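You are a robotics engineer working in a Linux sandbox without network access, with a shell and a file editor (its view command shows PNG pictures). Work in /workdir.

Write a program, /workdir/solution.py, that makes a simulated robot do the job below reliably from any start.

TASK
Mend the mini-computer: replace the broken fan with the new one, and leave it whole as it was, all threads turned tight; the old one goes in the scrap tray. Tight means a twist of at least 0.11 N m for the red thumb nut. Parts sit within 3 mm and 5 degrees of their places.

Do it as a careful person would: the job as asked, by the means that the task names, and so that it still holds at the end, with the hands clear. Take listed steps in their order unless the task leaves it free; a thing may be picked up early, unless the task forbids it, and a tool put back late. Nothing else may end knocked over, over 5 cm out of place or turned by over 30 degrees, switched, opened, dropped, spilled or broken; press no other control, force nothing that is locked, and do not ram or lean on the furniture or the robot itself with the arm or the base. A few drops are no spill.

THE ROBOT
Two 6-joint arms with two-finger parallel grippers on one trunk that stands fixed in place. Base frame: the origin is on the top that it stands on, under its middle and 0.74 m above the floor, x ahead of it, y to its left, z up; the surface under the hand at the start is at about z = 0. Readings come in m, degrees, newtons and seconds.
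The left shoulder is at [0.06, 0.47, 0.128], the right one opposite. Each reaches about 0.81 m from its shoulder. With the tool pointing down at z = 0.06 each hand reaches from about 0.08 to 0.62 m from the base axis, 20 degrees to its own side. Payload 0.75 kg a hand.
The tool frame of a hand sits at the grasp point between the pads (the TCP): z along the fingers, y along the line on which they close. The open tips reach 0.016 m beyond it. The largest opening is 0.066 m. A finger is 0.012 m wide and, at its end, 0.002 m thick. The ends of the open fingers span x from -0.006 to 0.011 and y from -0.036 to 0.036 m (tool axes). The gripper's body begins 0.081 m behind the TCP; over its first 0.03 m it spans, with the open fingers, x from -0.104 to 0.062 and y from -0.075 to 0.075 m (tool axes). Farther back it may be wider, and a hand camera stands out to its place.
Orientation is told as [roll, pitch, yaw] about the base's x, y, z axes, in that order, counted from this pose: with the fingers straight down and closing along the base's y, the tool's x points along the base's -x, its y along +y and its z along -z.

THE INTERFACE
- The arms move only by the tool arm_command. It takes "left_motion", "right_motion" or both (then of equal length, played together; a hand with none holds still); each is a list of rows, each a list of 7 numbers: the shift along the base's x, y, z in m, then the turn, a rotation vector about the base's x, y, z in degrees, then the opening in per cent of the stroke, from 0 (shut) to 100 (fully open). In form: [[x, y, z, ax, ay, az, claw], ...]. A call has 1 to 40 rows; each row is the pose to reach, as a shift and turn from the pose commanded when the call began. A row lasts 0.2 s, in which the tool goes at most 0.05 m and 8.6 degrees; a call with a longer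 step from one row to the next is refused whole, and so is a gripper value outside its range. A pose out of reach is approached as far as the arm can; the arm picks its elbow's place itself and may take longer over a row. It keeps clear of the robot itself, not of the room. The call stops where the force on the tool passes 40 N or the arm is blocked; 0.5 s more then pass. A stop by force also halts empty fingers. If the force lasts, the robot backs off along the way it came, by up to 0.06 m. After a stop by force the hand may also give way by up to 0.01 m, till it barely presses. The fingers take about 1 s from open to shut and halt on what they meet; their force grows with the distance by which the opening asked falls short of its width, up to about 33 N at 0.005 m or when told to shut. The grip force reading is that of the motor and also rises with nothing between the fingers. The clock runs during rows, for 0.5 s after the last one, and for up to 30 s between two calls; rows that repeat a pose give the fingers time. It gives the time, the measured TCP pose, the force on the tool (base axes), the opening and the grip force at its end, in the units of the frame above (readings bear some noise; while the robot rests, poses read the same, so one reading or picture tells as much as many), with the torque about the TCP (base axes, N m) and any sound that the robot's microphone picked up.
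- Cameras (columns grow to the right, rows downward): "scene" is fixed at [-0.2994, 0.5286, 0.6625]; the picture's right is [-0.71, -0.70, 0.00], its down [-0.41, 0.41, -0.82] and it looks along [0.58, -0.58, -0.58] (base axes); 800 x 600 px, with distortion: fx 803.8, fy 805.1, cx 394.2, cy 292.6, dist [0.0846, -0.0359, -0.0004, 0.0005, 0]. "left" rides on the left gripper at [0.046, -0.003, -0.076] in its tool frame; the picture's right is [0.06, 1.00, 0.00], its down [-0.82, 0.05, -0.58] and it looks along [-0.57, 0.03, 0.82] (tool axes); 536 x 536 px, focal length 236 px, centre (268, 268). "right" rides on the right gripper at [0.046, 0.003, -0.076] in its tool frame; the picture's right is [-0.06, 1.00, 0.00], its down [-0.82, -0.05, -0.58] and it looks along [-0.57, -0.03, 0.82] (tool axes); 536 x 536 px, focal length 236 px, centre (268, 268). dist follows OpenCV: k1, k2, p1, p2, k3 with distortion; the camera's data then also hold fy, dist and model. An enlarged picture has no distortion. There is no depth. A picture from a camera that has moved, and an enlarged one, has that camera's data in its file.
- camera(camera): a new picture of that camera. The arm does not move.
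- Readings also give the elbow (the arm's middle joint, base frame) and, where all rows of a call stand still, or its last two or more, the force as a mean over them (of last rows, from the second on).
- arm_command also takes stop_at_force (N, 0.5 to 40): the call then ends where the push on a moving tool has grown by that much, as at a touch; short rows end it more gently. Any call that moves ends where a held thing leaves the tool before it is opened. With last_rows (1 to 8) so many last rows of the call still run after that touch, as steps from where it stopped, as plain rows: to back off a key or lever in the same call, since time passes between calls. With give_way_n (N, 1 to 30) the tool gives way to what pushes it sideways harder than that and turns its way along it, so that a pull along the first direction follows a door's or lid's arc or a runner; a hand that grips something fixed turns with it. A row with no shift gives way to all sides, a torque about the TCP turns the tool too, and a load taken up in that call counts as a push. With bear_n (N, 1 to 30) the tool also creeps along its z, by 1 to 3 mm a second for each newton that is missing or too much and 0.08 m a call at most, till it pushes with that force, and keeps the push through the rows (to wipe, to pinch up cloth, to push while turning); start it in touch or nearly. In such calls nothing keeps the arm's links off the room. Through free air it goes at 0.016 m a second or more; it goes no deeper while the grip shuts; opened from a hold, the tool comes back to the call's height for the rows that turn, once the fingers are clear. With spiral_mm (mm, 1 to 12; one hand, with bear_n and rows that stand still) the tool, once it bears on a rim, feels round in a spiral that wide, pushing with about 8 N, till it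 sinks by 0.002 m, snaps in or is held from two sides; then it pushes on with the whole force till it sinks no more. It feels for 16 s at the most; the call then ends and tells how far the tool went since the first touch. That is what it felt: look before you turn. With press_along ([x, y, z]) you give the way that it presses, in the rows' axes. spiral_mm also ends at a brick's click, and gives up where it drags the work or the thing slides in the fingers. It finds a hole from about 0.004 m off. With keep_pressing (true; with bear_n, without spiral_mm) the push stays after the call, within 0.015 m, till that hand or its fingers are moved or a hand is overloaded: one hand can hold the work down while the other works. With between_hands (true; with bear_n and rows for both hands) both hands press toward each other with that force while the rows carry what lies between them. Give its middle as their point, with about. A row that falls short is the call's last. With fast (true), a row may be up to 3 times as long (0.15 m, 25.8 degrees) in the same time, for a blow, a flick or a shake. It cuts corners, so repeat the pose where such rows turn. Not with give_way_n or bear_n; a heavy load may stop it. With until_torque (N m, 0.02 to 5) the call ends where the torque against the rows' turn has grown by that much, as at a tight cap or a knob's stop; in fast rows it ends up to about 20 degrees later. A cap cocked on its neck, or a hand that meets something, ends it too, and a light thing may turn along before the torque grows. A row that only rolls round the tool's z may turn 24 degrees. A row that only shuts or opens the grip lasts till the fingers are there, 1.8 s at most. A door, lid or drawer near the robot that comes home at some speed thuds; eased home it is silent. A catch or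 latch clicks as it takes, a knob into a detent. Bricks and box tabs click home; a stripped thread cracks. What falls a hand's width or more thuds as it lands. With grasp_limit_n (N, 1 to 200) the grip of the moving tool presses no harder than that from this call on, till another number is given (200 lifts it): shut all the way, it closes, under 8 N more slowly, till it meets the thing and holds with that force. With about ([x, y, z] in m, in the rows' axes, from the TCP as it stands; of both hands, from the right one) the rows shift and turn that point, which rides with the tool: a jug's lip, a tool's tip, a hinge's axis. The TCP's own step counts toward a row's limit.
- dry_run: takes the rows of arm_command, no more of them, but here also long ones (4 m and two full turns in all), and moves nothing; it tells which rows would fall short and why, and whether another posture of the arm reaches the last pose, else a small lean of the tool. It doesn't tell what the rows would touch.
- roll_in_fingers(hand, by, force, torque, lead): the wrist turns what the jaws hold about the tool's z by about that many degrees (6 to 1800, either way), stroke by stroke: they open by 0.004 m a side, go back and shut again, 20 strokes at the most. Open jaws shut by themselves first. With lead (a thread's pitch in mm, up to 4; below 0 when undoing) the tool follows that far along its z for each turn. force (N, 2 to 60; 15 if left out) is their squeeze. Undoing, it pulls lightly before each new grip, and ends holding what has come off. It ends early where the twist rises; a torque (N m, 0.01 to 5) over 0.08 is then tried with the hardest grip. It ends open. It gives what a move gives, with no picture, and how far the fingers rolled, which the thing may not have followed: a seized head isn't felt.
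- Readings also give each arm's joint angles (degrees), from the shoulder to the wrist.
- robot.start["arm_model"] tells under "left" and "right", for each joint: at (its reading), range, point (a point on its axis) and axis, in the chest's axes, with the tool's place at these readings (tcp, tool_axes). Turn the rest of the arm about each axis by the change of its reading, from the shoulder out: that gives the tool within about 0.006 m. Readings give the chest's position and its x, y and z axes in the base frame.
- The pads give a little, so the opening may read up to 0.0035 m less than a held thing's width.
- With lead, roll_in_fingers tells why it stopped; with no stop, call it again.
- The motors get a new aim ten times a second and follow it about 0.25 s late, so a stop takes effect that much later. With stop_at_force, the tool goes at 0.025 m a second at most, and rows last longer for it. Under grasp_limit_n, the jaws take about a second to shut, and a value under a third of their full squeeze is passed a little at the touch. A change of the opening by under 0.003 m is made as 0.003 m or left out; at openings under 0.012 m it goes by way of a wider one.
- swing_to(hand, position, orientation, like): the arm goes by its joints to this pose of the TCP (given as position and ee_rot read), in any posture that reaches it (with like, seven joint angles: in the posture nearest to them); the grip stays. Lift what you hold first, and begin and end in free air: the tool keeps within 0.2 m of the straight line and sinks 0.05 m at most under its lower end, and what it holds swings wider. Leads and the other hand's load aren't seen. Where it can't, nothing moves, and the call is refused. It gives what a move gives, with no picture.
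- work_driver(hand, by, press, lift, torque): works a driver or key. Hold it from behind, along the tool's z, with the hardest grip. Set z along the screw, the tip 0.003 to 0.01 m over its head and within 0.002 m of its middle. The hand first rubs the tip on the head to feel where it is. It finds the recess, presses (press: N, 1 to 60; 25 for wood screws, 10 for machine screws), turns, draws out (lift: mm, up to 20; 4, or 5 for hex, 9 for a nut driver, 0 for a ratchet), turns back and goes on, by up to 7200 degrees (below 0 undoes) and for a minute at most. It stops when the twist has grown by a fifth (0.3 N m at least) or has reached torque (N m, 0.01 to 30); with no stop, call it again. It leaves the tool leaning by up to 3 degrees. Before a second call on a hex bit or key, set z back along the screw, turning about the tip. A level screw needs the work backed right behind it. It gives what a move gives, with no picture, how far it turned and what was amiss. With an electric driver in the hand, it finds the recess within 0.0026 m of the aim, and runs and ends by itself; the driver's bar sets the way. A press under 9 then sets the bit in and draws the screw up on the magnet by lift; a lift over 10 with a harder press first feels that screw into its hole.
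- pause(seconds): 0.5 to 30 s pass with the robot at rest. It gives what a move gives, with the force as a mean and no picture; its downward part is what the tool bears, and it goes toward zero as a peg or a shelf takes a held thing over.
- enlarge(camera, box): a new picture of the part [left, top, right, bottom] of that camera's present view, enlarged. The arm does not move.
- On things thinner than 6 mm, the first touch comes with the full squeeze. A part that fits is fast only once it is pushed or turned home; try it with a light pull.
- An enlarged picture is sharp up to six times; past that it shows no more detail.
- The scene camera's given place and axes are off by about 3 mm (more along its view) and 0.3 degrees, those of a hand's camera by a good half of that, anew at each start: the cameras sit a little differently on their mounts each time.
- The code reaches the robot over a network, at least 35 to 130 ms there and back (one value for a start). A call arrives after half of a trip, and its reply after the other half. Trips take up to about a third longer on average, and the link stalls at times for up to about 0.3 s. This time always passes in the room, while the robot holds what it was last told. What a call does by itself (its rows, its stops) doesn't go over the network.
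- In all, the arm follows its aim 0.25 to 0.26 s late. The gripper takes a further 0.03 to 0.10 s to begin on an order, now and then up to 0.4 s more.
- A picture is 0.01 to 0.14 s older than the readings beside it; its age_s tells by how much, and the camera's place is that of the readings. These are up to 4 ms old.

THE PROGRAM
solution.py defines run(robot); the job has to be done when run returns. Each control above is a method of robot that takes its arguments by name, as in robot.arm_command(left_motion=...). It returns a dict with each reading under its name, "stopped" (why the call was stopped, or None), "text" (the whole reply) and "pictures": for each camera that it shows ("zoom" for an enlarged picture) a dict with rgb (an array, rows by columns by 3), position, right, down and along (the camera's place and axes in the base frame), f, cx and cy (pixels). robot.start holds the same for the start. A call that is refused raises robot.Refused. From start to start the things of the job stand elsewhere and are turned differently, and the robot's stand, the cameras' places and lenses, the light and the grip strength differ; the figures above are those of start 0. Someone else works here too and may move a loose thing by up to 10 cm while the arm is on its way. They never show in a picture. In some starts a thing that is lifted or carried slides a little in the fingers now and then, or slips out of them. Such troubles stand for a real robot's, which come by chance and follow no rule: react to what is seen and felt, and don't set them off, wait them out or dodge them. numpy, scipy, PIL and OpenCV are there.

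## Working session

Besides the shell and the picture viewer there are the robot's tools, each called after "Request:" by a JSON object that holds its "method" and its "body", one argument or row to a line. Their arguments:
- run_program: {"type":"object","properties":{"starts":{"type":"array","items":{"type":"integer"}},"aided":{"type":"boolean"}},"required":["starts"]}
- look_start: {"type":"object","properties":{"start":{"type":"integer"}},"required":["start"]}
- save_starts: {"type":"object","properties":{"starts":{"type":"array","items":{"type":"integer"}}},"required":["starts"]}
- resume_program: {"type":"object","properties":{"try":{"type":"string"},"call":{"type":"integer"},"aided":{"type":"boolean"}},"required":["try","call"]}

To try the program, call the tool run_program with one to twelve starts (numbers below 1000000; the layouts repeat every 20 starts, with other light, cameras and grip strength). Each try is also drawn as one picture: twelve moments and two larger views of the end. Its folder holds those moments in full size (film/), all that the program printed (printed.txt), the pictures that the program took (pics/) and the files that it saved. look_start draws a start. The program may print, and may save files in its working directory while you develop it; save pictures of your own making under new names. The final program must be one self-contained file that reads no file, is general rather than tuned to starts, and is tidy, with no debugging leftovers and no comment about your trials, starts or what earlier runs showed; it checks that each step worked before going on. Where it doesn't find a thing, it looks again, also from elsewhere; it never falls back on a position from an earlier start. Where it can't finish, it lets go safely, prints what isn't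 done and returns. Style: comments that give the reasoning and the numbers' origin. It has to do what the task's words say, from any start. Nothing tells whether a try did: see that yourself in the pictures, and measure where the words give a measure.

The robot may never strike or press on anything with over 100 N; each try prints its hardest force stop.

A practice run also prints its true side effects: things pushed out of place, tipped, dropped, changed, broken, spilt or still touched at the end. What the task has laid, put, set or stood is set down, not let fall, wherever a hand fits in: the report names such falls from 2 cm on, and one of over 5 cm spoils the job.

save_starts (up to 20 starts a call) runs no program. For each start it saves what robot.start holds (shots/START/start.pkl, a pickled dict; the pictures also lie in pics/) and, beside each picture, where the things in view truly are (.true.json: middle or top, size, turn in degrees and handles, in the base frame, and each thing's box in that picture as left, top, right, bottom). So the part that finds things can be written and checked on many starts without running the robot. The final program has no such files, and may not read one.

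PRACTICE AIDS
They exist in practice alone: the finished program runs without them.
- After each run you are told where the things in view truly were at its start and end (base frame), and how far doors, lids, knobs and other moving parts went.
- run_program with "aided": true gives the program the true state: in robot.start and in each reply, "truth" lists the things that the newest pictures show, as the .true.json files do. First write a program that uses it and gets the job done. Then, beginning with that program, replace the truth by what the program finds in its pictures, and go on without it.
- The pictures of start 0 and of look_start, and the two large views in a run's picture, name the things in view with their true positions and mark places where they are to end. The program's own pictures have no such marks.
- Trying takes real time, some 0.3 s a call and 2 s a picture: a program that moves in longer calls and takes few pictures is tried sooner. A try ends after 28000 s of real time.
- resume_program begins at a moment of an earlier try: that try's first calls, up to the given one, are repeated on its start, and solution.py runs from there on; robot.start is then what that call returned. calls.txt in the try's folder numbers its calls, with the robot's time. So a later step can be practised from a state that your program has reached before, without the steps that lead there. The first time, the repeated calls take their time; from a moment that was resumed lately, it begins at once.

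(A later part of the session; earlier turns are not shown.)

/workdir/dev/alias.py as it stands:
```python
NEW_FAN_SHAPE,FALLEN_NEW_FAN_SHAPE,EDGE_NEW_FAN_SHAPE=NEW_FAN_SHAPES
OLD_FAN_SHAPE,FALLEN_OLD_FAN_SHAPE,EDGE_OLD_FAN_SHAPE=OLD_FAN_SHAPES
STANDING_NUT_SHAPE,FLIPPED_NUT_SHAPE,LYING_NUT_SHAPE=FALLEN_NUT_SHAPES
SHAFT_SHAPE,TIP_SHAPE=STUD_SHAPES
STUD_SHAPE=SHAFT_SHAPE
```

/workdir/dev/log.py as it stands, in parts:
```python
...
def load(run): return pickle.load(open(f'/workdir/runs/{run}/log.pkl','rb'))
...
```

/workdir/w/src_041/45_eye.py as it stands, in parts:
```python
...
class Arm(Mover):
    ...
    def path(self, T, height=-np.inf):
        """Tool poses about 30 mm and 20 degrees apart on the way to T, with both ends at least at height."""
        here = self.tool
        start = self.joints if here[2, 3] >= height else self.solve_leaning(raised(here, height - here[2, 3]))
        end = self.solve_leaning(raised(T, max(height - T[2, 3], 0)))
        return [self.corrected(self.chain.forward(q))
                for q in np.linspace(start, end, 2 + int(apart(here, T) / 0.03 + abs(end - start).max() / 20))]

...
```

Request:
{"method": "run_program", "body": {
  "starts": [500,501,502,503,504,505,506,507,508,509,510,511]
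}}

```text
start 500: the program ran to its end; ended at 1211 s after 936 calls; force stops 0; side effects: none; picture: runs/041_start500/film.png
truly, at the start (base frame, m): mini-computer middle [0.187, 0.07, 0.027], turned -62.0 degrees; air duct middle [0.187, 0.07, 0.041], turned -62.0 degrees; computer lid middle [0.187, 0.07, 0.051], turned -62.0 degrees; new fan middle [0.384, 0.017, 0.006], turned 65.0 degrees; red thumb nut middle [0.109, 0.094, 0.052], turned -62.0 degrees; red thumb nut middle [0.265, 0.045, 0.052], turned -62.0 degrees; broken fan middle [0.187, 0.07, 0.03], turned -62.0 degrees; scrap tray top [0.27, -0.114, 0.004], turned 88.0 degrees; scrap tray middle [0.27, -0.114, 0.013], turned 88.0 degrees; hard drive middle [0.355, -0.234, 0.058], turned -90.0 degrees; hard drive middle [0.355, -0.278, 0.058], turned -90.0 degrees; server fan middle [0.455, -0.253, 0.048], turned -90.0 degrees; hard drive middle [0.355, -0.322, 0.058], turned -90.0 degrees; controller card middle [0.261, -0.3, 0.037], turned -90.0 degrees; repair leaflet middle [0.59, 0.056, 0.133], turned -92.0 degrees; drive holder middle [0.368, -0.3, 0.012], turned -90.0 degrees
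truly, at the end (base frame, m): mini-computer middle [0.186, 0.073, 0.027], turned -62.0 degrees; air duct middle [0.186, 0.072, 0.041], turned -62.0 degrees; computer lid middle [0.187, 0.073, 0.051], turned -63.0 degrees; new fan middle [0.186, 0.073, 0.03], turned 118.0 degrees; red thumb nut middle [0.108, 0.097, 0.052], turned 68.0 degrees; red thumb nut middle [0.265, 0.048, 0.052], turned -138.0 degrees; broken fan middle [0.271, -0.114, 0.01], turned 178.0 degrees; scrap tray top [0.27, -0.114, 0.004], turned 88.0 degrees; hard drive middle [0.355, -0.366, 0.058], turned -90.0 degrees; hard drive middle [0.355, -0.322, 0.058], turned -90.0 degrees; controller card middle [0.261, -0.3, 0.037], turned -90.0 degrees; hard drive middle [0.355, -0.278, 0.058], turned -90.0 degrees; drive comb middle [0.25, -0.475, 0.008], turned -90.0 degrees; server frame middle [0.38, -0.505, 0.068], turned -90.0 degrees; dust screen middle [0.455, -0.347, 0.056], turned -90.0 degrees; hard drive middle [0.355, -0.234, 0.058], turned -90.0 degrees
While fitting the new fan: the new fan slipped out of the fingers.
The fan is replaced.

start 501: the program ran to its end; ended at 1166 s after 871 calls; force stops 0; side effects: none; picture: runs/041_start501/film.png
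truly, at the start (base frame, m): mini-computer middle [0.319, 0.28, 0.027], turned -56.0 degrees; air duct middle [0.319, 0.28, 0.041], turned -56.0 degrees; computer lid middle [0.319, 0.28, 0.051], turned -56.0 degrees; new fan middle [0.293, 0.008, 0.006], turned -80.0 degrees; red thumb nut middle [0.238, 0.296, 0.052], turned -56.0 degrees; red thumb nut middle [0.399, 0.264, 0.052], turned -56.0 degrees; broken fan middle [0.319, 0.28, 0.03], turned -56.0 degrees; scrap tray top [0.413, 0.046, 0.004], turned -48.0 degrees; server frame middle [0.38, -0.405, 0.068], turned -90.0 degrees; front panel middle [0.412, -0.615, 0.064], turned -90.0 degrees; vented panel middle [0.449, -0.615, 0.064], turned -90.0 degrees; hard drive middle [0.355, -0.266, 0.058], turned -90.0 degrees; panel holder middle [0.468, -0.615, 0.014], turned -90.0 degrees; dust screen middle [0.455, -0.247, 0.056], turned -90.0 degrees; hard drive middle [0.355, -0.222, 0.058], turned -90.0 degrees; server leaflet middle [0.644, -0.345, 0.133], turned -90.0 degrees
truly, at the end (base frame, m): mini-computer middle [0.314, 0.284, 0.027], turned -58.0 degrees; air duct middle [0.315, 0.284, 0.041], turned -58.0 degrees; computer lid middle [0.315, 0.283, 0.051], turned -58.0 degrees; new fan middle [0.314, 0.284, 0.03], turned -58.0 degrees; red thumb nut middle [0.234, 0.303, 0.052], turned 57.0 degrees; red thumb nut middle [0.394, 0.265, 0.052], turned -110.0 degrees; broken fan middle [0.413, 0.045, 0.01], turned -138.0 degrees; scrap tray top [0.413, 0.046, 0.004], turned -48.0 degrees; server frame middle [0.38, -0.405, 0.068], turned -90.0 degrees; drive comb middle [0.25, -0.375, 0.008], turned -90.0 degrees; hard drive middle [0.355, -0.266, 0.058], turned -90.0 degrees; hard drive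 middle [0.355, -0.222, 0.058], turned -90.0 degrees; front panel middle [0.412, -0.615, 0.064], turned -90.0 degrees; controller card middle [0.261, -0.2, 0.037], turned -90.0 degrees; dust screen middle [0.455, -0.247, 0.056], turned -90.0 degrees; vented panel middle [0.449, -0.615, 0.064], turned -90.0 degrees
While taking off the lid: the lid slipped out of the fingers.
The fan is replaced.

start 502: the program ran to its end; ended at 1292 s after 1022 calls; force stops 0; side effects: none; picture: runs/041_start502/film.png
truly, at the start (base frame, m): mini-computer middle [0.345, 0.019, 0.027], turned -68.0 degrees; air duct middle [0.345, 0.019, 0.041], turned -68.0 degrees; computer lid middle [0.345, 0.019, 0.051], turned -68.0 degrees; new fan middle [0.312, -0.158, 0.006], turned -97.0 degrees; red thumb nut middle [0.27, 0.05, 0.052], turned -68.0 degrees; red thumb nut middle [0.421, -0.013, 0.052], turned -68.0 degrees; broken fan middle [0.345, 0.019, 0.03], turned -68.0 degrees; scrap tray top [0.156, -0.14, 0.004], turned 60.0 degrees; scrap tray middle [0.156, -0.14, 0.013], turned 60.0 degrees; hard drive middle [0.305, -0.334, 0.058], turned -90.0 degrees; hard drive middle [0.305, -0.378, 0.058], turned -90.0 degrees; repair leaflet middle [0.568, -0.062, 0.133], turned -94.0 degrees; server fan middle [0.405, -0.353, 0.048], turned -90.0 degrees; controller card middle [0.211, -0.4, 0.037], turned -90.0 degrees; hard drive middle [0.305, -0.422, 0.058], turned -90.0 degrees; drive holder middle [0.317, -0.4, 0.012], turned -90.0 degrees
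truly, at the end (base frame, m): mini-computer middle [0.36, 0.019, 0.027], turned -68.0 degrees; air duct middle [0.36, 0.019, 0.041], turned -68.0 degrees; computer lid middle [0.361, 0.02, 0.051], turned -68.0 degrees; new fan middle [0.36, 0.019, 0.03], turned -158.0 degrees; red thumb nut middle [0.285, 0.052, 0.052], turned 57.0 degrees; red thumb nut middle [0.436, -0.013, 0.052], turned 56.0 degrees; broken fan middle [0.156, -0.138, 0.01], turned 61.0 degrees; scrap tray top [0.156, -0.139, 0.004], turned 60.0 degrees; hard drive middle [0.305, -0.422, 0.058], turned -90.0 degrees; hard drive middle [0.305, -0.466, 0.058], turned -90.0 degrees; hard drive middle [0.305, -0.378, 0.058], turned -90.0 degrees; hard drive middle [0.305, -0.334, 0.058], turned -90.0 degrees; dust screen middle [0.405, -0.447, 0.056], turned -90.0 degrees; controller card middle [0.211, -0.4, 0.037], turned -90.0 degrees; server fan middle [0.405, -0.353, 0.048], turned -90.0 degrees; drive holder middle [0.317, -0.4, 0.012], turned -90.0 degrees
The fan is replaced.

start 503: the program ran to its end; ended at 1388 s after 972 calls; force stops 0; side effects: none; picture: runs/041_start503/film.png
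truly, at the start (base frame, m): mini-computer middle [0.41, 0.174, 0.027], turned -42.0 degrees; air duct middle [0.41, 0.174, 0.041], turned -42.0 degrees; computer lid middle [0.41, 0.174, 0.051], turned -42.0 degrees; new fan middle [0.249, 0.113, 0.006], turned 17.0 degrees; red thumb nut middle [0.328, 0.169, 0.052], turned -42.0 degrees; red thumb nut middle [0.492, 0.178, 0.052], turned -42.0 degrees; broken fan middle [0.41, 0.174, 0.03], turned -42.0 degrees; scrap tray top [0.339, -0.114, 0.004], turned 31.0 degrees; scrap tray middle [0.339, -0.114, 0.013], turned 31.0 degrees; hard drive middle [0.355, -0.234, 0.058], turned -90.0 degrees; hard drive middle [0.355, -0.278, 0.058], turned -90.0 degrees; server fan middle [0.455, -0.253, 0.048], turned -90.0 degrees; repair leaflet middle [0.633, 0.028, 0.133], turned -90.0 degrees; hard drive middle [0.355, -0.322, 0.058], turned -90.0 degrees; controller card middle [0.261, -0.3, 0.037], turned -90.0 degrees; drive holder middle [0.367, -0.3, 0.012], turned -90.0 degrees
truly, at the end (base frame, m): mini-computer middle [0.407, 0.177, 0.027], turned -42.0 degrees; air duct middle [0.407, 0.177, 0.041], turned -42.0 degrees; computer lid middle [0.408, 0.177, 0.051], turned -42.0 degrees; new fan middle [0.407, 0.177, 0.03], turned 48.0 degrees; red thumb nut middle [0.325, 0.173, 0.052], turned 64.0 degrees; red thumb nut middle [0.489, 0.181, 0.052], turned -59.0 degrees; broken fan middle [0.348, -0.101, 0.01], turned -57.0 degrees; scrap tray top [0.34, -0.113, 0.004], turned 31.0 degrees; hard drive middle [0.355, -0.366, 0.058], turned -90.0 degrees; hard drive middle [0.355, -0.322, 0.058], turned -90.0 degrees; controller card middle [0.261, -0.3, 0.037], turned -90.0 degrees; drive comb middle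 [0.25, -0.475, 0.008], turned -90.0 degrees; hard drive middle [0.355, -0.278, 0.058], turned -90.0 degrees; server frame middle [0.38, -0.505, 0.068], turned -90.0 degrees; dust screen middle [0.455, -0.347, 0.056], turned -90.0 degrees; hard drive middle [0.355, -0.234, 0.058], turned -90.0 degrees
While taking off the first nut: the thumb nut slipped out of the fingers.
While taking off the lid: the lid slipped out of the fingers.
While tightening the first nut: the case isn't where it was.
The fan is replaced.

start 504: the program ran to its end; ended at 1327 s after 1045 calls; force stops 0; side effects: none; picture: runs/041_start504/film.png
truly, at the start (base frame, m): mini-computer middle [0.191, -0.054, 0.027], turned -111.0 degrees; air duct middle [0.191, -0.054, 0.041], turned -111.0 degrees; computer lid middle [0.191, -0.054, 0.051], turned -111.0 degrees; new fan middle [0.296, -0.205, 0.006], turned 66.0 degrees; red thumb nut middle [0.158, 0.021, 0.052], turned -111.0 degrees; red thumb nut middle [0.225, -0.129, 0.052], turned -111.0 degrees; broken fan middle [0.191, -0.054, 0.03], turned -111.0 degrees; scrap tray top [0.38, -0.023, 0.004], turned -35.0 degrees; scrap tray middle [0.38, -0.023, 0.013], turned -35.0 degrees; hard drive middle [0.355, -0.334, 0.058], turned -90.0 degrees; repair leaflet middle [0.598, -0.037, 0.133], turned -87.0 degrees; hard drive middle [0.355, -0.378, 0.058], turned -90.0 degrees; server fan middle [0.455, -0.353, 0.048], turned -90.0 degrees; controller card middle [0.261, -0.4, 0.037], turned -90.0 degrees; hard drive middle [0.355, -0.422, 0.058], turned -90.0 degrees; drive holder middle [0.367, -0.4, 0.012], turned -90.0 degrees
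truly, at the end (base frame, m): mini-computer middle [0.19, -0.057, 0.027], turned -115.0 degrees; air duct middle [0.19, -0.058, 0.041], turned -115.0 degrees; computer lid middle [0.189, -0.058, 0.051], turned -115.0 degrees; new fan middle [0.19, -0.057, 0.03], turned 65.0 degrees; red thumb nut middle [0.162, 0.02, 0.052], turned -60.0 degrees; red thumb nut middle [0.218, -0.134, 0.052], turned 5.0 degrees; broken fan middle [0.381, -0.022, 0.01], turned -125.0 degrees; scrap tray top [0.38, -0.023, 0.004], turned -36.0 degrees; hard drive middle [0.355, -0.422, 0.058], turned -90.0 degrees; hard drive middle [0.355, -0.466, 0.058], turned -90.0 degrees; hard drive middle [0.355, -0.378, 0.058], turned -90.0 degrees; controller card middle [0.261, -0.4, 0.037], turned -90.0 degrees; hard drive middle [0.355, -0.334, 0.058], turned -90.0 degrees; dust screen middle [0.455, -0.447, 0.056], turned -90.0 degrees; drive holder middle [0.367, -0.4, 0.012], turned -90.0 degrees; server fan middle [0.455, -0.353, 0.048], turned -90.0 degrees
The fan is replaced.

start 505: the program ran to its end; ended at 972 s after 814 calls; force stops 0; side effects: none; picture: runs/041_start505/film.png
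truly, at the start (base frame, m): mini-computer middle [0.245, 0.173, 0.027], turned -89.0 degrees; air duct middle [0.245, 0.173, 0.041], turned -89.0 degrees; computer lid middle [0.245, 0.173, 0.051], turned -89.0 degrees; new fan middle [0.38, 0.227, 0.006], turned -65.0 degrees; red thumb nut middle [0.186, 0.23, 0.052], turned -89.0 degrees; red thumb nut middle [0.304, 0.116, 0.052], turned -89.0 degrees; broken fan middle [0.245, 0.173, 0.03], turned -89.0 degrees; scrap tray top [0.187, -0.014, 0.004], turned 42.0 degrees; server frame middle [0.33, -0.405, 0.068], turned -90.0 degrees; vented panel middle [0.399, -0.615, 0.064], turned -90.0 degrees; front panel middle [0.362, -0.615, 0.064], turned -90.0 degrees; panel holder middle [0.418, -0.615, 0.014], turned -90.0 degrees; server leaflet middle [0.594, -0.345, 0.133], turned -90.0 degrees; hard drive middle [0.305, -0.266, 0.058], turned -90.0 degrees; dust screen middle [0.405, -0.247, 0.056], turned -90.0 degrees; drive comb middle [0.2, -0.375, 0.008], turned -90.0 degrees
truly, at the end (base frame, m): mini-computer middle [0.241, 0.179, 0.027], turned -91.0 degrees; air duct middle [0.241, 0.178, 0.041], turned -91.0 degrees; computer lid middle [0.24, 0.178, 0.051], turned -91.0 degrees; new fan middle [0.241, 0.179, 0.03], turned -1.0 degrees; red thumb nut middle [0.184, 0.238, 0.052], turned 50.0 degrees; red thumb nut middle [0.297, 0.119, 0.052], turned -175.0 degrees; broken fan middle [0.186, -0.014, 0.01], turned -49.0 degrees; scrap tray top [0.187, -0.014, 0.004], turned 42.0 degrees; server frame middle [0.33, -0.405, 0.068], turned -90.0 degrees; hard drive middle [0.305, -0.266, 0.058], turned -90.0 degrees; drive comb middle [0.2, -0.375, 0.008], turned -90.0 degrees; hard drive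 middle [0.305, -0.222, 0.058], turned -90.0 degrees; front panel middle [0.362, -0.615, 0.064], turned -90.0 degrees; dust screen middle [0.405, -0.247, 0.056], turned -90.0 degrees; vented panel middle [0.399, -0.615, 0.064], turned -90.0 degrees; hard drive middle [0.305, -0.178, 0.058], turned -90.0 degrees
The fan is replaced.

start 506: the program ran to its end; ended at 1259 s after 1089 calls; force stops 0; side effects: none; picture: runs/041_start506/film.png
truly, at the start (base frame, m): mini-computer middle [0.33, 0.088, 0.027], turned -100.0 degrees; air duct middle [0.33, 0.088, 0.041], turned -100.0 degrees; computer lid middle [0.33, 0.088, 0.051], turned -100.0 degrees; new fan middle [0.222, -0.069, 0.006], turned 21.0 degrees; red thumb nut middle [0.283, 0.156, 0.052], turned -100.0 degrees; red thumb nut middle [0.376, 0.021, 0.052], turned -100.0 degrees; broken fan middle [0.33, 0.088, 0.03], turned -100.0 degrees; scrap tray top [0.377, -0.108, 0.004], turned -98.0 degrees; scrap tray middle [0.377, -0.108, 0.013], turned -98.0 degrees; hard drive middle [0.355, -0.234, 0.058], turned -90.0 degrees; hard drive middle [0.355, -0.278, 0.058], turned -90.0 degrees; server fan middle [0.455, -0.253, 0.048], turned -90.0 degrees; hard drive middle [0.355, -0.322, 0.058], turned -90.0 degrees; controller card middle [0.261, -0.3, 0.037], turned -90.0 degrees; drive holder middle [0.368, -0.3, 0.012], turned -90.0 degrees; dust screen middle [0.455, -0.347, 0.056], turned -90.0 degrees
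truly, at the end (base frame, m): mini-computer middle [0.334, 0.087, 0.027], turned -102.0 degrees; air duct middle [0.334, 0.087, 0.041], turned -102.0 degrees; computer lid middle [0.334, 0.087, 0.051], turned -102.0 degrees; new fan middle [0.334, 0.087, 0.03], turned 78.0 degrees; red thumb nut middle [0.289, 0.156, 0.052], turned -169.0 degrees; red thumb nut middle [0.379, 0.019, 0.052], turned -103.0 degrees; broken fan middle [0.378, -0.106, 0.01], turned 172.0 degrees; scrap tray top [0.377, -0.108, 0.004], turned -98.0 degrees; hard drive middle [0.355, -0.366, 0.058], turned -90.0 degrees; hard drive middle [0.355, -0.322, 0.058], turned -90.0 degrees; controller card middle [0.261, -0.3, 0.037], turned -90.0 degrees; hard drive middle [0.355, -0.278, 0.058], turned -90.0 degrees; drive comb middle [0.25, -0.475, 0.008], turned -90.0 degrees; server frame middle [0.38, -0.505, 0.068], turned -90.0 degrees; dust screen middle [0.455, -0.347, 0.056], turned -90.0 degrees; hard drive middle [0.355, -0.234, 0.058], turned -90.0 degrees
While taking off the first nut: the left arm was stopped (stopped in row 7 (left hand): the held thing left the tool; the commanded pose is now the measured one).
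While taking off the first nut: the left arm was stopped (stopped in row 7 (left hand): the held thing left the tool; the commanded pose is now the measured one).
While taking off the second nut: a loose nut rose with the hand.
The fan is replaced.

start 507: the program ran to its end; ended at 1105 s after 943 calls; force stops 0; side effects: none; picture: runs/041_start507/film.png
truly, at the start (base frame, m): mini-computer middle [0.392, 0.151, 0.027], turned -82.0 degrees; air duct middle [0.392, 0.151, 0.041], turned -82.0 degrees; computer lid middle [0.392, 0.151, 0.051], turned -82.0 degrees; new fan middle [0.22, 0.07, 0.006], turned -144.0 degrees; red thumb nut middle [0.327, 0.2, 0.052], turned -82.0 degrees; red thumb nut middle [0.458, 0.102, 0.052], turned -82.0 degrees; broken fan middle [0.392, 0.151, 0.03], turned -82.0 degrees; scrap tray top [0.286, -0.106, 0.004], turned 31.0 degrees; scrap tray middle [0.286, -0.106, 0.013], turned 31.0 degrees; hard drive middle [0.355, -0.234, 0.058], turned -90.0 degrees; hard drive middle [0.355, -0.278, 0.058], turned -90.0 degrees; server fan middle [0.455, -0.253, 0.048], turned -90.0 degrees; controller card middle [0.261, -0.3, 0.037], turned -90.0 degrees; hard drive middle [0.355, -0.322, 0.058], turned -90.0 degrees; drive holder middle [0.367, -0.3, 0.012], turned -90.0 degrees; repair leaflet middle [0.65, 0.019, 0.133], turned -90.0 degrees
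truly, at the end (base frame, m): mini-computer middle [0.391, 0.157, 0.027], turned -79.0 degrees; air duct middle [0.391, 0.157, 0.041], turned -79.0 degrees; computer lid middle [0.391, 0.158, 0.051], turned -80.0 degrees; new fan middle [0.391, 0.157, 0.03], turned -169.0 degrees; red thumb nut middle [0.324, 0.203, 0.052], turned 9.0 degrees; red thumb nut middle [0.459, 0.111, 0.052], turned -126.0 degrees; broken fan middle [0.286, -0.103, 0.01], turned -59.0 degrees; scrap tray top [0.287, -0.104, 0.004], turned 31.0 degrees; hard drive middle [0.355, -0.366, 0.058], turned -90.0 degrees; hard drive middle [0.355, -0.322, 0.058], turned -90.0 degrees; controller card middle [0.261, -0.3, 0.037], turned -90.0 degrees; hard drive middle [0.355, -0.278, 0.058], turned -90.0 degrees; drive comb middle [0.25, -0.475, 0.008], turned -90.0 degrees; server frame middle [0.38, -0.505, 0.068], turned -90.0 degrees; dust screen middle [0.455, -0.347, 0.056], turned -90.0 degrees; hard drive middle [0.355, -0.234, 0.058], turned -90.0 degrees
The fan is replaced.

start 508: the program ran to its end; ended at 1085 s after 888 calls; force stops 0; side effects: none; picture: runs/041_start508/film.png
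truly, at the start (base frame, m): mini-computer middle [0.206, 0.099, 0.027], turned -94.0 degrees; air duct middle [0.206, 0.099, 0.041], turned -94.0 degrees; computer lid middle [0.206, 0.099, 0.051], turned -94.0 degrees; new fan middle [0.167, -0.115, 0.006], turned 160.0 degrees; red thumb nut middle [0.152, 0.16, 0.052], turned -94.0 degrees; red thumb nut middle [0.26, 0.037, 0.052], turned -94.0 degrees; broken fan middle [0.206, 0.099, 0.03], turned -94.0 degrees; scrap tray top [0.29, -0.205, 0.004], turned -23.0 degrees; repair leaflet middle [0.568, -0.074, 0.133], turned -83.0 degrees; scrap tray middle [0.29, -0.205, 0.013], turned -23.0 degrees; hard drive middle [0.305, -0.384, 0.058], turned -90.0 degrees; server fan middle [0.405, -0.403, 0.048], turned -90.0 degrees; hard drive middle [0.305, -0.428, 0.058], turned -90.0 degrees; hard drive middle [0.305, -0.472, 0.058], turned -90.0 degrees; drive holder middle [0.317, -0.45, 0.012], turned -90.0 degrees
truly, at the end (base frame, m): mini-computer middle [0.203, 0.104, 0.027], turned -95.0 degrees; air duct middle [0.203, 0.104, 0.041], turned -95.0 degrees; computer lid middle [0.204, 0.103, 0.051], turned -95.0 degrees; new fan middle [0.203, 0.104, 0.03], turned -5.0 degrees; red thumb nut middle [0.151, 0.167, 0.052], turned 62.0 degrees; red thumb nut middle [0.256, 0.041, 0.052], turned 171.0 degrees; broken fan middle [0.292, -0.206, 0.01], turned -24.0 degrees; scrap tray top [0.29, -0.205, 0.004], turned -23.0 degrees; hard drive middle [0.305, -0.428, 0.058], turned -90.0 degrees; hard drive middle [0.305, -0.384, 0.058], turned -90.0 degrees; hard drive middle [0.305, -0.472, 0.058], turned -90.0 degrees; hard drive middle [0.305, -0.516, 0.058], turned -90.0 degrees; controller card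 middle [0.211, -0.45, 0.037], turned -90.0 degrees; server fan middle [0.405, -0.403, 0.048], turned -90.0 degrees; dust screen middle [0.405, -0.497, 0.056], turned -90.0 degrees; drive holder middle [0.317, -0.45, 0.012], turned -90.0 degrees
The fan is replaced.

start 509: the program ran to its end; ended at 1171 s after 960 calls; force stops 0; side effects: none; picture: runs/041_start509/film.png
truly, at the start (base frame, m): mini-computer middle [0.304, 0.112, 0.027], turned -128.0 degrees; air duct middle [0.304, 0.112, 0.041], turned -128.0 degrees; computer lid middle [0.304, 0.112, 0.051], turned -128.0 degrees; new fan middle [0.423, -0.15, 0.006], turned -113.0 degrees; red thumb nut middle [0.293, 0.194, 0.052], turned -128.0 degrees; red thumb nut middle [0.314, 0.031, 0.052], turned -128.0 degrees; broken fan middle [0.304, 0.112, 0.03], turned -128.0 degrees; scrap tray top [0.245, -0.204, 0.004], turned 94.0 degrees; scrap tray middle [0.245, -0.204, 0.013], turned 94.0 degrees; repair leaflet middle [0.633, -0.075, 0.133], turned -89.0 degrees; hard drive middle [0.355, -0.334, 0.058], turned -90.0 degrees; server fan middle [0.455, -0.353, 0.048], turned -90.0 degrees; hard drive middle [0.355, -0.378, 0.058], turned -90.0 degrees; hard drive middle [0.355, -0.422, 0.058], turned -90.0 degrees; controller card middle [0.261, -0.4, 0.037], turned -90.0 degrees; drive holder middle [0.368, -0.4, 0.012], turned -90.0 degrees
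truly, at the end (base frame, m): mini-computer middle [0.299, 0.118, 0.027], turned -127.0 degrees; air duct middle [0.299, 0.117, 0.041], turned -127.0 degrees; computer lid middle [0.299, 0.118, 0.051], turned -127.0 degrees; new fan middle [0.299, 0.118, 0.03], turned -127.0 degrees; red thumb nut middle [0.287, 0.199, 0.052], turned -100.0 degrees; red thumb nut middle [0.31, 0.037, 0.052], turned 92.0 degrees; broken fan middle [0.245, -0.203, 0.01], turned 95.0 degrees; scrap tray top [0.245, -0.204, 0.004], turned 94.0 degrees; hard drive middle [0.355, -0.422, 0.058], turned -90.0 degrees; hard drive middle [0.355, -0.466, 0.058], turned -90.0 degrees; hard drive middle [0.355, -0.378, 0.058], turned -90.0 degrees; controller card middle [0.261, -0.4, 0.037], turned -90.0 degrees; hard drive middle [0.355, -0.334, 0.058], turned -90.0 degrees; dust screen middle [0.455, -0.447, 0.056], turned -90.0 degrees; drive holder middle [0.368, -0.4, 0.012], turned -90.0 degrees; server fan middle [0.455, -0.353, 0.048], turned -90.0 degrees
The fan is replaced.

start 510: the program ran to its end; ended at 1222 s after 1033 calls; force stops 0; side effects: none; picture: runs/041_start510/film.png
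truly, at the start (base frame, m): mini-computer middle [0.264, 0.093, 0.027], turned -174.0 degrees; air duct middle [0.264, 0.093, 0.041], turned -174.0 degrees; computer lid middle [0.264, 0.093, 0.051], turned -174.0 degrees; new fan middle [0.17, -0.138, 0.006], turned -142.0 degrees; red thumb nut middle [0.316, 0.156, 0.052], turned -174.0 degrees; red thumb nut middle [0.212, 0.029, 0.052], turned -174.0 degrees; broken fan middle [0.264, 0.093, 0.03], turned -174.0 degrees; scrap tray top [0.363, -0.058, 0.004], turned -84.0 degrees; scrap tray middle [0.363, -0.058, 0.013], turned -84.0 degrees; hard drive middle [0.355, -0.234, 0.058], turned -90.0 degrees; hard drive middle [0.355, -0.278, 0.058], turned -90.0 degrees; server fan middle [0.455, -0.253, 0.048], turned -90.0 degrees; repair leaflet middle [0.613, 0.164, 0.133], turned -98.0 degrees; hard drive middle [0.355, -0.322, 0.058], turned -90.0 degrees; controller card middle [0.261, -0.3, 0.037], turned -90.0 degrees; drive holder middle [0.367, -0.3, 0.012], turned -90.0 degrees
truly, at the end (base frame, m): mini-computer middle [0.26, 0.098, 0.027], turned -173.0 degrees; air duct middle [0.261, 0.098, 0.041], turned -173.0 degrees; computer lid middle [0.261, 0.098, 0.051], turned -173.0 degrees; new fan middle [0.26, 0.098, 0.03], turned -83.0 degrees; red thumb nut middle [0.311, 0.163, 0.052], turned 174.0 degrees; red thumb nut middle [0.21, 0.034, 0.052], turned 25.0 degrees; broken fan middle [0.363, -0.057, 0.01], turned 96.0 degrees; scrap tray top [0.364, -0.057, 0.004], turned -84.0 degrees; hard drive middle [0.355, -0.366, 0.058], turned -90.0 degrees; hard drive middle [0.355, -0.322, 0.058], turned -90.0 degrees; controller card middle [0.261, -0.3, 0.037], turned -90.0 degrees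; hard drive middle [0.355, -0.278, 0.058], turned -90.0 degrees; drive comb middle [0.25, -0.475, 0.008], turned -90.0 degrees; server frame middle [0.38, -0.505, 0.068], turned -90.0 degrees; dust screen middle [0.455, -0.347, 0.056], turned -90.0 degrees; hard drive middle [0.355, -0.234, 0.058], turned -90.0 degrees
The fan is replaced.

start 511: the program ran to its end; ended at 2089 s after 1287 calls; force stops 0; side effects: none; picture: runs/041_start511/film.png
truly, at the start (base frame, m): mini-computer middle [0.365, 0.049, 0.027], turned -120.0 degrees; air duct middle [0.365, 0.049, 0.041], turned -120.0 degrees; computer lid middle [0.365, 0.049, 0.051], turned -120.0 degrees; new fan middle [0.193, -0.065, 0.006], turned 76.0 degrees; red thumb nut middle [0.344, 0.128, 0.052], turned -120.0 degrees; red thumb nut middle [0.386, -0.031, 0.052], turned -120.0 degrees; broken fan middle [0.365, 0.049, 0.03], turned -120.0 degrees; scrap tray top [0.387, -0.151, 0.004], turned 155.0 degrees; hard drive middle [0.355, -0.284, 0.058], turned -90.0 degrees; scrap tray middle [0.387, -0.151, 0.013], turned 155.0 degrees; hard drive middle [0.355, -0.328, 0.058], turned -90.0 degrees; repair leaflet middle [0.603, -0.002, 0.133], turned -85.0 degrees; controller card middle [0.261, -0.35, 0.037], turned -90.0 degrees; hard drive middle [0.355, -0.372, 0.058], turned -90.0 degrees; server fan middle [0.455, -0.303, 0.048], turned -90.0 degrees; drive holder middle [0.368, -0.35, 0.012], turned -90.0 degrees
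truly, at the end (base frame, m): mini-computer middle [0.369, 0.034, 0.027], turned -129.0 degrees; air duct middle [0.37, 0.034, 0.041], turned -129.0 degrees; computer lid middle [0.37, 0.033, 0.051], turned -129.0 degrees; new fan middle [0.369, 0.034, 0.03], turned 141.0 degrees; red thumb nut middle [0.361, 0.116, 0.052], turned 136.0 degrees; red thumb nut middle [0.378, -0.048, 0.052], turned -19.0 degrees; broken fan middle [0.389, -0.149, 0.01], turned 155.0 degrees; scrap tray top [0.388, -0.15, 0.004], turned 155.0 degrees; hard drive middle [0.355, -0.416, 0.058], turned -90.0 degrees; hard drive middle [0.355, -0.372, 0.058], turned -90.0 degrees; hard drive middle [0.355, -0.328, 0.058], turned -90.0 degrees; controller card middle [0.261, -0.35, 0.037], turned -90.0 degrees; hard drive middle [0.355, -0.284, 0.058], turned -90.0 degrees; dust screen middle [0.455, -0.397, 0.056], turned -90.0 degrees; drive holder middle [0.368, -0.35, 0.012], turned -90.0 degrees; drive comb middle [0.25, -0.525, 0.008], turned -90.0 degrees
While taking off the first nut: the left arm was stopped (stopped in row 6 (left hand): the held thing left the tool; the commanded pose is now the measured one).
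While taking off the first nut: the left arm was stopped (stopped in row 7 (left hand): the held thing left the tool; the commanded pose is now the measured one).
While taking off the first nut: the thumb nut slipped out of the fingers.
While taking off the first nut: the thumb nut isn't where it was.
While scrapping the broken fan: the broken fan isn't between the fingers.
The fan is replaced.
```

```bash
cd /workdir; ls runs/041_start506 | head; ls runs/041_start506/pics | wc -l; head -c 900 runs/041_start506/calls.txt; echo; grep -n "left the tool" runs/041_start506/calls.txt runs/041_start511/calls.txt | cut -c1-330; echo; grep -n -i "torque" runs/041_start505/calls.txt | grep -i "stop" | cut -c1-330 | tail -8
```

```text
calls.txt
film
film.png
pics
printed.txt
solution.py
386
1 1.0 s swing_to
2 2.2 s arm_command
3 4.0 s arm_command
4 4.8 s swing_to
5 5.6 s arm_command
6 8.6 s arm_command
7 8.7 s camera
8 8.9 s camera
9 9.1 s camera
10 39.2 s camera
11 39.3 s camera
12 39.4 s camera
13 41.1 s arm_command
14 47.4 s arm_command
15 48.4 s arm_command
16 48.5 s camera
17 50.8 s arm_command
18 50.9 s enlarge
19 52.0 s arm_command
20 52.8 s arm_command
21 53.8 s arm_command
22 53.9 s enlarge
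23 55.5 s arm_command
24 57.5 s arm_command
25 58.5 s arm_command
26 60.5 s arm_command
27 60.5 s enlarge
28 61.8 s arm_command
29 62.6 s arm_command
30 63.6 s arm_command
31 65.6 s arm_command
32 66.5 s arm_command
33 68.5 s arm_command
34 68.6 s enlarge
35 70.0 s arm_command
36 70.8 s arm_command
37 71.8 s arm_command
38 73.8 s arm_command
39 74.8 s arm_command
40 76.8 s arm_command
41 76.8 s enlarge
42 78.0 s arm_command
43 78.8 s arm_command
44 80.0 s arm_command
45 82.0 s a
```

View /workdir/runs/041_start511/film.png

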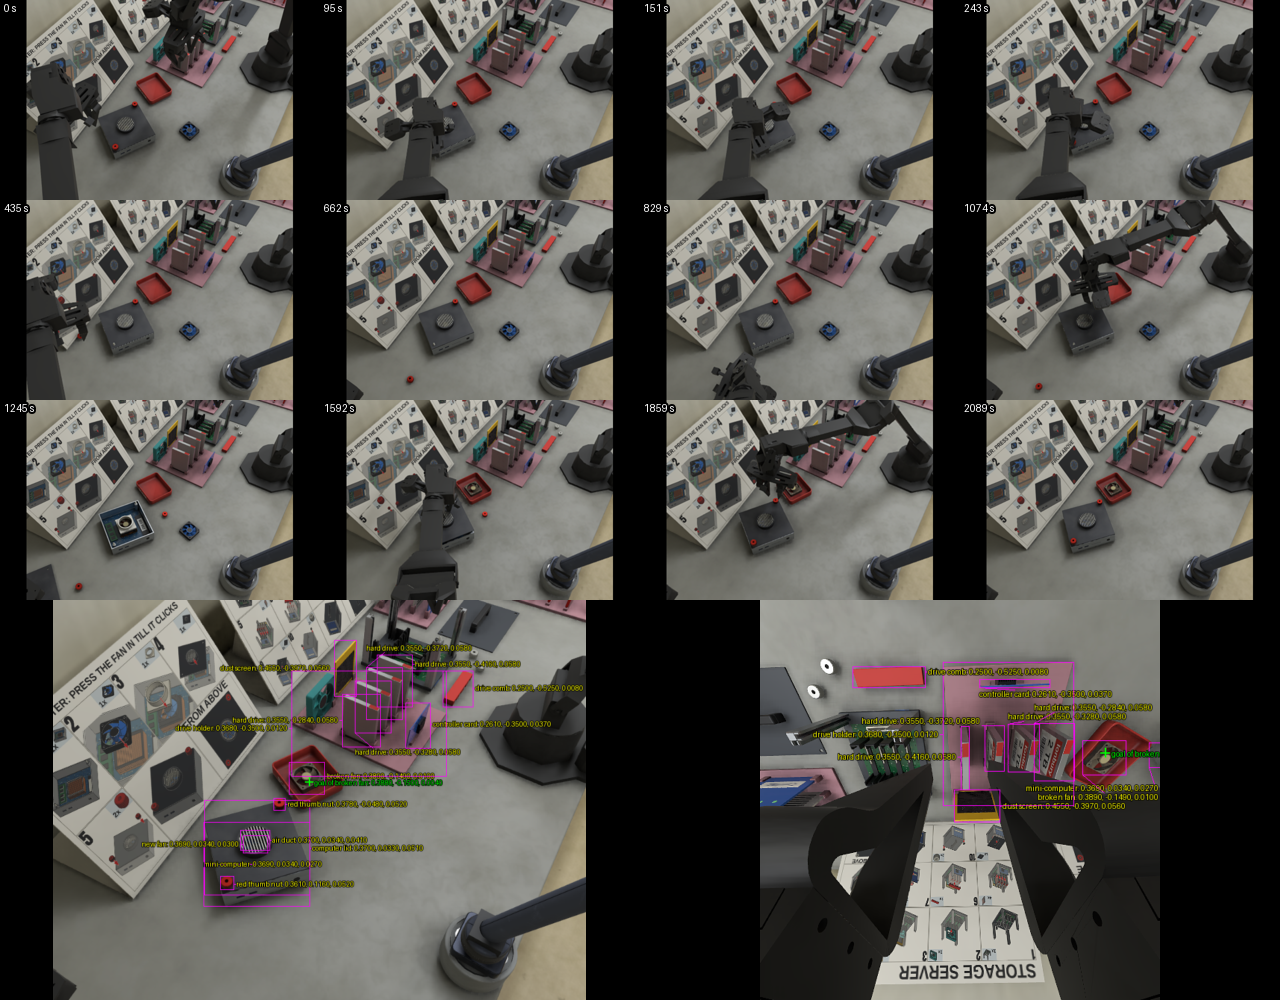

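```bash
cd /workdir; export OMP_NUM_THREADS=1 OPENBLAS_NUM_THREADS=1; for r in 506 511 505; do echo "== $r"; awk '{printf "%s", ($4=="enlarge"?"E":$4=="camera"?"C":$4=="swing_to"?"S":".")} NR%110==0{print " "$1" "$2}' runs/041_start$r/calls.txt | head -5; done; cat > w/tight.py <<'EOF'
import sys;sys.path.insert(0,'dev')
from util import *
import numpy as np
A=[];
for run in sorted(glob.glob('runs/037_*')+glob.glob('runs/040_*')+glob.glob('runs/039_*')+glob.glob('runs/038_*')):
    try:L=pickle.load(open(run+'/log.pkl','rb'))
    except Exception: continue
    C=[e for e in L if e['kind']=='call'];strokes=0;dropped=False
    for i,e in enumerate(C):
        if 'until_torque' in e['args'] and 'torque' in (e['r']['stopped'] or ''):
            h='left' if 'left_motion' in e['args'] else 'right'
            if 'let_go' in C[i+1]['where']: A.append((e['r'][h+'_torque'][2],C[i-1]['r'][h+'_torque'][2]));last=e['r']['stopped']
        if 'come_over_nut' in e['where']: strokes=0
        if e['where'].endswith('turn_nut/roll'):
            strokes+=1
            if 'left the tool' in (e['r']['stopped'] or ''): print(run,e['n'],e['where'].split('/')[-3],'stroke',strokes,[(t['centre'][2],t['tilt']) for t in C[i-2].get('truth') or C[i-3].get('truth') or C[i-4].get('truth') or [] if 'nut' in t['name']])
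A=np.array(A);print(len(A),last);print('Tz at last stop',np.percentile(abs(A[:,0]),[0,5,50,100]),'growth',np.percentile(abs(A[:,0]-A[:,1]),[0,5,50,100]))
EOF
python3 w/tight.py
```

```text
== 506
S..S..CCCCCC...C.E...E....E......E......E......E......E........E......E......E......E......E..........E......E 110 156.2
......E........E............E........S..CCCCCC...C.E....E.....S..CCCCCC...C.E..E......C...C........E...CCC...C 220 282.0
.E....E......E............E..............E........E....E......E......E......E.........E..........E............ 330 401.7
..E..............E..........E..........C...C.........E....CCCCCC...C.C.......C...C..........C..CCC...C.C...... 440 513.7
..........C...C.........CC..CCC...C.C......C...C.........CC.......CC.C..C.C......C...C..C.......CC......C...C. 550 643.2
== 511
S..S..CCCCCC...C.E.E........E......E..........E........E....E......E......E........E........E......E......E... 110 154.3
...E......E......E......E........S..CCCCCC...C.E...E........S..CCCCCC...C.E.....E....C...S..CCC...CE..CE.CE..C 220 349.7
E....CE.CE..CCC.....CE.CE..........C...C...........CE..CE..CCC...CE....CCC...CE..CE..CCC....CE.CE..........C.. 330 712.2
C...........CE..CE..CCC....CE.CE..........C..C............CE..CE..CCC....CE.CE...........C....C............... 440 961.7
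.CE..CE..CCC....C.E...E....E........E......E......E......E..............E........E......E......E......E......E 550 1138.5
== 505
S..S..CCCCCC...C.E..E....E..........E......E......E......E......E......E......E......E........E........E...... 110 144.6
E......E......E......E......C...C.......E...CCC...C.E..E........E......E......E......E......E....E......E..... 220 275.2
.E......E......E..........E......E......E......E......E......C...C.........E..CCC...C.C......C...C.........C.. 330 394.1
CCC...C.C......C...C..........CC....C.C.C......C...C.C.......C...C..C.C......C...C.C....C....C..CE..C.C......C 440 518.1
..C.C.......C...C..CE...C.C........C...C...C...........C..C...E.E......C..CC..E....C.....C.E...E....E......E.. 550 636.1
runs/038_start446 370 unscrew stroke 2 [(0.007, 0), (0.057, 0)]
runs/038_start446 397 unscrew stroke 1 [(0.007, 0), (0.057, 0)]
runs/038_start446 442 unscrew stroke 3 [(0.007, 0), (0.057, 0)]
runs/038_start447 182 unscrew stroke 1 [(0.057, 0), (0.052, 0)]
runs/038_start447 205 unscrew stroke 1 [(0.057, 0), (0.052, 0)]
runs/038_start450 182 unscrew stroke 1 [(0.057, 0), (0.052, 0)]
runs/039_start452 644 unscrew stroke 1 [(0.007, 0), (0.057, 0)]
runs/039_start452 671 unscrew stroke 1 [(0.007, 0), (0.057, 0)]
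runs/039_start452 698 unscrew stroke 1 [(0.007, 0), (0.057, 0)]
runs/039_start452 722 unscrew stroke 1 [(0.007, 0), (0.057, 0)]
runs/039_start455 180 unscrew stroke 1 [(0.057, 0), (0.052, 0)]
runs/039_start455 205 unscrew stroke 1 [(0.057, 0), (0.052, 0)]
runs/039_start455 233 unscrew stroke 1 [(0.057, 0), (0.052, 0)]
runs/039_start455 259 unscrew stroke 1 [(0.057, 0), (0.052, 0)]
runs/039_start455 284 unscrew stroke 1 [(0.057, 0), (0.052, 0)]
runs/039_start456 299 unscrew stroke 16 [(0.057, 0), (0.007, 0)]
runs/039_start456 364 unscrew stroke 1 [(0.057, 0), (0.007, 0)]
runs/039_start456 389 unscrew stroke 1 [(0.057, 0), (0.007, 0)]
runs/039_start457 221 unscrew stroke 1 [(0.052, 0), (0.057, 0)]
runs/039_start457 462 unscrew stroke 1 [(0.057, 0), (0.007, 0)]
runs/039_start457 488 unscrew stroke 1 [(0.057, 0), (0.007, 0)]
runs/039_start461 346 unscrew stroke 1 [(0.057, 0), (0.007, 0)]
runs/039_start462 200 unscrew stroke 1 [(0.052, 0), (0.057, 0)]
runs/039_start462 224 unscrew stroke 1 [(0.052, 0), (0.057, 0)]
83 stopped in row 5 (left hand): the torque grew by the amount asked; the commanded pose is now the measured one
Tz at last stop [0.    0.031 0.14  0.25 ] growth [0.01  0.051 0.13  0.27 ]
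```

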